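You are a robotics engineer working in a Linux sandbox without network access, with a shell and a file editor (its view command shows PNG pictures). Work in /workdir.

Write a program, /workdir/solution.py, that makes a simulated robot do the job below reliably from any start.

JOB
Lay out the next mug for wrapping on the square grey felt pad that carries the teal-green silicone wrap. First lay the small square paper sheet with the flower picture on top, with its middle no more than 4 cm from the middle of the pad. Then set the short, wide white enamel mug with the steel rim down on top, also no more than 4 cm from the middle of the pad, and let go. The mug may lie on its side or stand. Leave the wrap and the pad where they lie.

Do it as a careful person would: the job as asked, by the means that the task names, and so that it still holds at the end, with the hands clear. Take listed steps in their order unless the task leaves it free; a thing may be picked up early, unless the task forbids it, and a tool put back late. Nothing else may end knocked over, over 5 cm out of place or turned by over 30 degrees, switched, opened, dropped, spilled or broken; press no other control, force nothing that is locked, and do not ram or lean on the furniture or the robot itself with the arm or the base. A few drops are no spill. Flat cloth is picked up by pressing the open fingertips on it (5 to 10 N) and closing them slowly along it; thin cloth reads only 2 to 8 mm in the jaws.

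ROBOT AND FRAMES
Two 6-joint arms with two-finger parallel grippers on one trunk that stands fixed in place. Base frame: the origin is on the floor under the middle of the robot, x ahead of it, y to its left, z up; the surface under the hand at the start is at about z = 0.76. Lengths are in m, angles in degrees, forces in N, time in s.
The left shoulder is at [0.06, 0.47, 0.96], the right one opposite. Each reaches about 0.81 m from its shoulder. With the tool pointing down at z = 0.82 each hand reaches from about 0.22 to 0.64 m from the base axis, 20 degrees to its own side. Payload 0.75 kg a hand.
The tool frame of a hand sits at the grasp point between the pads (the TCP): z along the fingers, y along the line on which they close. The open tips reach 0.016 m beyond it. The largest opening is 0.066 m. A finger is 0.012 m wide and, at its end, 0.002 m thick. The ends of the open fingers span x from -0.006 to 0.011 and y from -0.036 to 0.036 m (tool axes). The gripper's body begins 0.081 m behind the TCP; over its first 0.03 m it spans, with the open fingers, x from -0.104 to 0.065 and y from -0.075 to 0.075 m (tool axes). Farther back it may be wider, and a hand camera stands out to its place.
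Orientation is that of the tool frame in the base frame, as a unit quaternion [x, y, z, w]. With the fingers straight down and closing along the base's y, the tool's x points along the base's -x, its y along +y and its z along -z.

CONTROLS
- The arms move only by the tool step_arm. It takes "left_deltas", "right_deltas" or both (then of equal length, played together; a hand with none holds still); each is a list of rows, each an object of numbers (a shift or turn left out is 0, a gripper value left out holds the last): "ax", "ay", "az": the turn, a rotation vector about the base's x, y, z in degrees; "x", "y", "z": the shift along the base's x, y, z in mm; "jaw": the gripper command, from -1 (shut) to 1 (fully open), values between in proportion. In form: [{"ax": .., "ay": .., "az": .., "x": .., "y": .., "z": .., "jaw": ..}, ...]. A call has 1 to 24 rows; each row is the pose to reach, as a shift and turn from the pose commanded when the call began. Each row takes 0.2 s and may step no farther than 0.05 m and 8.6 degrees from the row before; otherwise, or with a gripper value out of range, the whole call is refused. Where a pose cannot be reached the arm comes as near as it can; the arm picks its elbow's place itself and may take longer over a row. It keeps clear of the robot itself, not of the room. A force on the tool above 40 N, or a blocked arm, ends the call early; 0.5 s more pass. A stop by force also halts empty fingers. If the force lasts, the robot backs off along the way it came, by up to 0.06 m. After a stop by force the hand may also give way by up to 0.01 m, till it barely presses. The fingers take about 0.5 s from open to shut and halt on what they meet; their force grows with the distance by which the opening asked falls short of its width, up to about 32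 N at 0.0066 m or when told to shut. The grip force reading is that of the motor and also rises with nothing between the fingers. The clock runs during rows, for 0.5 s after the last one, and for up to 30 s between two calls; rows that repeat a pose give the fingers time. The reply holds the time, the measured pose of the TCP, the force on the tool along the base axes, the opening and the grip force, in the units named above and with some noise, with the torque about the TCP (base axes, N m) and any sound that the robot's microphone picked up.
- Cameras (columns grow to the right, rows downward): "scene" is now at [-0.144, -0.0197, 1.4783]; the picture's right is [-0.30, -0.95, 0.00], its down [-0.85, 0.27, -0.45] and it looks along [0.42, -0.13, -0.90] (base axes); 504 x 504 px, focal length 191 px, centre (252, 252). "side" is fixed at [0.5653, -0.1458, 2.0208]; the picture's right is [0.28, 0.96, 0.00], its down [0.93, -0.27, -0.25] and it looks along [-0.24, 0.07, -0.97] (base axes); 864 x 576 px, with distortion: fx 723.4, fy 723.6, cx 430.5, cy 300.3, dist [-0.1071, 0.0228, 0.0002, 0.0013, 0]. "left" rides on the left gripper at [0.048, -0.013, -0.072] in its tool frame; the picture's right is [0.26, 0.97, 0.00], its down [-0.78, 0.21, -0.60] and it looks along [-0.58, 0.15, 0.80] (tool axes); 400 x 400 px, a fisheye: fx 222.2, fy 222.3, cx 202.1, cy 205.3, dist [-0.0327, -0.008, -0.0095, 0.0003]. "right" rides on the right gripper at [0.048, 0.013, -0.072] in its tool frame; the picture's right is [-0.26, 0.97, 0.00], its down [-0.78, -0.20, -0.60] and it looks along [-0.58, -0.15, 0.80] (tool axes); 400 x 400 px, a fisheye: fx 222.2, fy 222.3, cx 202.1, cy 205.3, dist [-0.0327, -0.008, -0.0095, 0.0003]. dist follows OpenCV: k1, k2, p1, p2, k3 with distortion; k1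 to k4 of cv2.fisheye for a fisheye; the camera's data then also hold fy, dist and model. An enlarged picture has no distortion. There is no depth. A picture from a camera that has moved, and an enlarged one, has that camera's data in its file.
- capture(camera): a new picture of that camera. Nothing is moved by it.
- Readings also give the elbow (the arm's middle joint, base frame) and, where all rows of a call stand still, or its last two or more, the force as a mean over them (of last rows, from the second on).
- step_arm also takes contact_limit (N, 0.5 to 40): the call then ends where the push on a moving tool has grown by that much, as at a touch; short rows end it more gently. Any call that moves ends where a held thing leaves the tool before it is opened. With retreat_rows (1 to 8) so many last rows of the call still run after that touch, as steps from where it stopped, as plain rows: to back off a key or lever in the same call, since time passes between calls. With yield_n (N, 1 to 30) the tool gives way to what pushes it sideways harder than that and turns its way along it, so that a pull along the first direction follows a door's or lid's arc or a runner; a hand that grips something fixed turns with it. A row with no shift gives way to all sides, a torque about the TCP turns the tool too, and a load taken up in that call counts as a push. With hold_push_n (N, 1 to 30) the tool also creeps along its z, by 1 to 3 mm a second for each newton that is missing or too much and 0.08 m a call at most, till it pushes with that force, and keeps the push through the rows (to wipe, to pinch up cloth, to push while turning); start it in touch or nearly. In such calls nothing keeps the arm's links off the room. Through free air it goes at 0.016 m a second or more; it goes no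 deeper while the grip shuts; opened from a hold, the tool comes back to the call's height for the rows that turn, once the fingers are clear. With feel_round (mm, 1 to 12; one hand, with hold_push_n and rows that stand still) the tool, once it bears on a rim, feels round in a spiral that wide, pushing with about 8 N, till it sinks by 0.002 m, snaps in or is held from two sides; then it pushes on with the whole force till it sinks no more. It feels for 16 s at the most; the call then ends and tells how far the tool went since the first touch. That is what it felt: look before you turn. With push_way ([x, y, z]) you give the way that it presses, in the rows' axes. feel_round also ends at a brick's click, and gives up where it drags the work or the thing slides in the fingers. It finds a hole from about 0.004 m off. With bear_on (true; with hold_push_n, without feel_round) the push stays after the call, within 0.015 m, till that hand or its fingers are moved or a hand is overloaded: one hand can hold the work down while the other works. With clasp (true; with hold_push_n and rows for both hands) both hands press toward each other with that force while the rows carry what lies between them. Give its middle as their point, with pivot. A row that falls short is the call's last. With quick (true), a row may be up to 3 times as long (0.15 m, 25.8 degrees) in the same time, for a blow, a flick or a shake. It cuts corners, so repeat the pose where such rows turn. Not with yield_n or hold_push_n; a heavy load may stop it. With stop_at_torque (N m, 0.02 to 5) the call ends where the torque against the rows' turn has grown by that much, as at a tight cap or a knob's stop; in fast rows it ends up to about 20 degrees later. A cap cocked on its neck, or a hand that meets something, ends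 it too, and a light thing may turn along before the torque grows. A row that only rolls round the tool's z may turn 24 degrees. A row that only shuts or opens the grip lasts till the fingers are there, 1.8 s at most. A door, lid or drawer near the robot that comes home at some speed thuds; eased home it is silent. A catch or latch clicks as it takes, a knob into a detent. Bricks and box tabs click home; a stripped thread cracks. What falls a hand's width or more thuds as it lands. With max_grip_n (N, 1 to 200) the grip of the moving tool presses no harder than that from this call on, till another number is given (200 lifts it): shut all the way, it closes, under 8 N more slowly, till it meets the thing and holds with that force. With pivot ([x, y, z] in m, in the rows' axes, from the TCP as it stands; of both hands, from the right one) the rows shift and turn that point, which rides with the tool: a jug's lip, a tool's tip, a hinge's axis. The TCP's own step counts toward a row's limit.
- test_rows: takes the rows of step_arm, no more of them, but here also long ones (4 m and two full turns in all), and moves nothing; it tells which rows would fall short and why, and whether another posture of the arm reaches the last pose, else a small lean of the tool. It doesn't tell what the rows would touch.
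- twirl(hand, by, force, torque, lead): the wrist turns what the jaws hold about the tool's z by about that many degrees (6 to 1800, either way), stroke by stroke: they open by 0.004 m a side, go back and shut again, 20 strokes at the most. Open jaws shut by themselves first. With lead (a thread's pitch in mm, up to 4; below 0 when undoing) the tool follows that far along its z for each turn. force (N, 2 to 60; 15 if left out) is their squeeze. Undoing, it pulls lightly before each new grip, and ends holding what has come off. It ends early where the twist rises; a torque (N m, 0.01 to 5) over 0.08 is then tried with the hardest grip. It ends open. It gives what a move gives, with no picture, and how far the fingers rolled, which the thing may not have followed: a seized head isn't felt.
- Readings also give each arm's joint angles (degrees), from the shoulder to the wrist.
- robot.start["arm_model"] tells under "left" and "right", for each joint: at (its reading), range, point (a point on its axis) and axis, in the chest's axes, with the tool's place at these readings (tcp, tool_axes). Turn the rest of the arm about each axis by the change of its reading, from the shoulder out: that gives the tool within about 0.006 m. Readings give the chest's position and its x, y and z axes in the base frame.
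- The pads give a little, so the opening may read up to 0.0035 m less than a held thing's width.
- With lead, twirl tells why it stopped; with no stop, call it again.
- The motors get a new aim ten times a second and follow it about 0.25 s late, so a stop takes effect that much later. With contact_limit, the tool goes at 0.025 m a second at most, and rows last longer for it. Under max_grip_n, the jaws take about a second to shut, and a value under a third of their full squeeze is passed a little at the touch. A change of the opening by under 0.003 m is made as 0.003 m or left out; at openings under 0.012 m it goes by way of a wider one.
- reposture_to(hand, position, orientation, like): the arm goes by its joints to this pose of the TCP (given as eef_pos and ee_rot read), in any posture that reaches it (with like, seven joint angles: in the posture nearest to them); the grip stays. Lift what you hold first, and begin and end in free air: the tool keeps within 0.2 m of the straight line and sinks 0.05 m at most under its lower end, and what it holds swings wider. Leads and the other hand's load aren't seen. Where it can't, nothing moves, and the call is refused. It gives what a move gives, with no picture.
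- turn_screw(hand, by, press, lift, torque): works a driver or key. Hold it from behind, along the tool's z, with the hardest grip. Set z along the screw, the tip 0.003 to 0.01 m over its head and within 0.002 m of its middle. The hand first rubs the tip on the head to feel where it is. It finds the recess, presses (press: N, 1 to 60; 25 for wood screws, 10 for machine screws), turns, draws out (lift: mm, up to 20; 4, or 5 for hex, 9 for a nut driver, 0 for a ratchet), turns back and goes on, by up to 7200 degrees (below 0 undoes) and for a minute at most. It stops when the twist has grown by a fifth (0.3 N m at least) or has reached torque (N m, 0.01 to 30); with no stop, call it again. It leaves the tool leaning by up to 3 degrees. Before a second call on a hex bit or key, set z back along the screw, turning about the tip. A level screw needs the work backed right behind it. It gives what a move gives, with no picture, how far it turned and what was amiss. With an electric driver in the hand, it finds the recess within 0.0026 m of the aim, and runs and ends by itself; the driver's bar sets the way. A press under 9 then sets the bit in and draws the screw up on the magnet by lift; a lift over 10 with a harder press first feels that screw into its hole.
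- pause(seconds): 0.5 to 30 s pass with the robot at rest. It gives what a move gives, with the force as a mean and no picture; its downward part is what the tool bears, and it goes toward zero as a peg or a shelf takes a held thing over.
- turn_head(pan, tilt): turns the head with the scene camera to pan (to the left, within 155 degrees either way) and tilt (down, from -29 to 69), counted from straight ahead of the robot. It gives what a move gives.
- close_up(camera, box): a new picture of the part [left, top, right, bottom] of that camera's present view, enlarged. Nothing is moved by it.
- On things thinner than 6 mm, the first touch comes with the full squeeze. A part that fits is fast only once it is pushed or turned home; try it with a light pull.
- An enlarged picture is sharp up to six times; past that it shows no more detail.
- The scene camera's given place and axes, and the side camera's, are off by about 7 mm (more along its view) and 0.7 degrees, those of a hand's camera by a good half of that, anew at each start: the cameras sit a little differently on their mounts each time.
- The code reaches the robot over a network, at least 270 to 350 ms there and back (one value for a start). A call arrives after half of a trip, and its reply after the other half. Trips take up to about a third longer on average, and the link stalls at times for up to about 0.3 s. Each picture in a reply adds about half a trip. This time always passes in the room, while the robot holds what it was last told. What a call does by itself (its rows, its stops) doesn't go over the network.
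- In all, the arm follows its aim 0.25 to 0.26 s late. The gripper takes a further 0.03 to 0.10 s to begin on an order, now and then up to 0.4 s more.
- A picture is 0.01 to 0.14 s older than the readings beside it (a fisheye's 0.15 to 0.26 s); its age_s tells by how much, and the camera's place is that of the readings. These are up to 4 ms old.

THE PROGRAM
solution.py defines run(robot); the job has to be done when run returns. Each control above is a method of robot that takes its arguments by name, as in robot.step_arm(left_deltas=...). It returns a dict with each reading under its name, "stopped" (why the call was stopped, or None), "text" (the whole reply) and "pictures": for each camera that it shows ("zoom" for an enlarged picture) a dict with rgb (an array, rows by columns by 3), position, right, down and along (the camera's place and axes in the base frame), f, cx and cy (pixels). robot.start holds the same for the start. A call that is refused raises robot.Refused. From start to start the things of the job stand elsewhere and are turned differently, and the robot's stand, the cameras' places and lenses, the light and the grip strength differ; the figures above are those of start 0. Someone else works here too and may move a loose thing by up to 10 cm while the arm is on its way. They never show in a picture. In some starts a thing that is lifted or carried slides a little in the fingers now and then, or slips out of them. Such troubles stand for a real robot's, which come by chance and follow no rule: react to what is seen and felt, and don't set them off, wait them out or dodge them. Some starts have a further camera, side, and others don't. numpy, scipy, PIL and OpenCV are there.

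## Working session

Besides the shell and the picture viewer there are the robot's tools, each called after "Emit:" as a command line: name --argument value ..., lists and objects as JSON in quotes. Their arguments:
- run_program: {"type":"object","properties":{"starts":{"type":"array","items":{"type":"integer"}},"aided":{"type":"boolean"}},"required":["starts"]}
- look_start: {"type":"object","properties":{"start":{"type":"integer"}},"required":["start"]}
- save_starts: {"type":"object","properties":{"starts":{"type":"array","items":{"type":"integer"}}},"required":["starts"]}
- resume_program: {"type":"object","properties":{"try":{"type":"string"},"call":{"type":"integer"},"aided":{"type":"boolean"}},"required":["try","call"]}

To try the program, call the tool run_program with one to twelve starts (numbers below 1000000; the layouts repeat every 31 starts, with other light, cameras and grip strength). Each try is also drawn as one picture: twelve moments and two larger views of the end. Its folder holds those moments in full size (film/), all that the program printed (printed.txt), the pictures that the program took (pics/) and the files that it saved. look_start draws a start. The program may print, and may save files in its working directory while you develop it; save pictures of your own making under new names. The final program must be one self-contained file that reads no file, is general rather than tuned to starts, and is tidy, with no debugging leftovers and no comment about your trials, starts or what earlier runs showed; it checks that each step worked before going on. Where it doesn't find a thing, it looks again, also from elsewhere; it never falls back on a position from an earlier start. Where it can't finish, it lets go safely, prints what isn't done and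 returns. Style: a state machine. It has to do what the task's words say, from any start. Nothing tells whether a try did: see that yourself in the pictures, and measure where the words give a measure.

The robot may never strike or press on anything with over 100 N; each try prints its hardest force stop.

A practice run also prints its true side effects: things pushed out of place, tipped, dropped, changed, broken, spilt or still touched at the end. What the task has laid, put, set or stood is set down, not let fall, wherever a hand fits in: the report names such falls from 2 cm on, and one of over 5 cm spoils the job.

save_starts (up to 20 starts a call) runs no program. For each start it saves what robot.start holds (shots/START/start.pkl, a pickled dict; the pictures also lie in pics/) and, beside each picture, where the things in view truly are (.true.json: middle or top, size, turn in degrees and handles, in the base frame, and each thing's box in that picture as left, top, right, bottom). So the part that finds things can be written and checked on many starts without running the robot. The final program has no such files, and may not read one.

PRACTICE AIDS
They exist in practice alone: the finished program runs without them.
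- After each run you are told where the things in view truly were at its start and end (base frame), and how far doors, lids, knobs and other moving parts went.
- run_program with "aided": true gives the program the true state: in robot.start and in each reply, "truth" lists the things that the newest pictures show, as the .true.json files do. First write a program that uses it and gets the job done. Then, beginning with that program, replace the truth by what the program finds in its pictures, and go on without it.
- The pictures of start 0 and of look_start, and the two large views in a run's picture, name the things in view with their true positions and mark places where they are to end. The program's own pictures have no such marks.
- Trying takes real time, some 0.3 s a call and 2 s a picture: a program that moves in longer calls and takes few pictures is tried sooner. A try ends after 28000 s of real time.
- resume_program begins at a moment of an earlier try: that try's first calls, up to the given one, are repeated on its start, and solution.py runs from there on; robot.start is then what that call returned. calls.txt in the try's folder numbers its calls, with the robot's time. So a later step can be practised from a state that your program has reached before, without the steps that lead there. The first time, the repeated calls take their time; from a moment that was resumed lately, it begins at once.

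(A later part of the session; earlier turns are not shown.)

View /tmp/m.png

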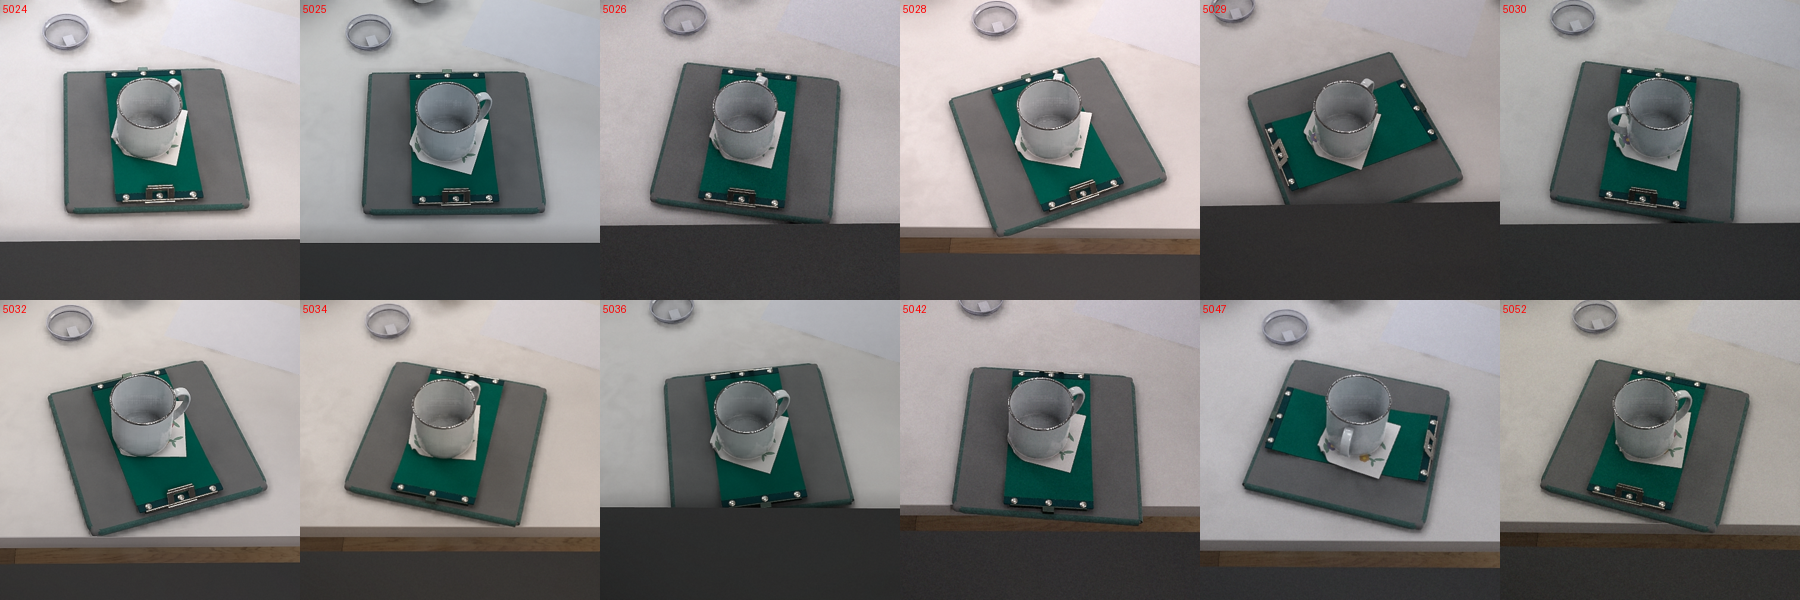

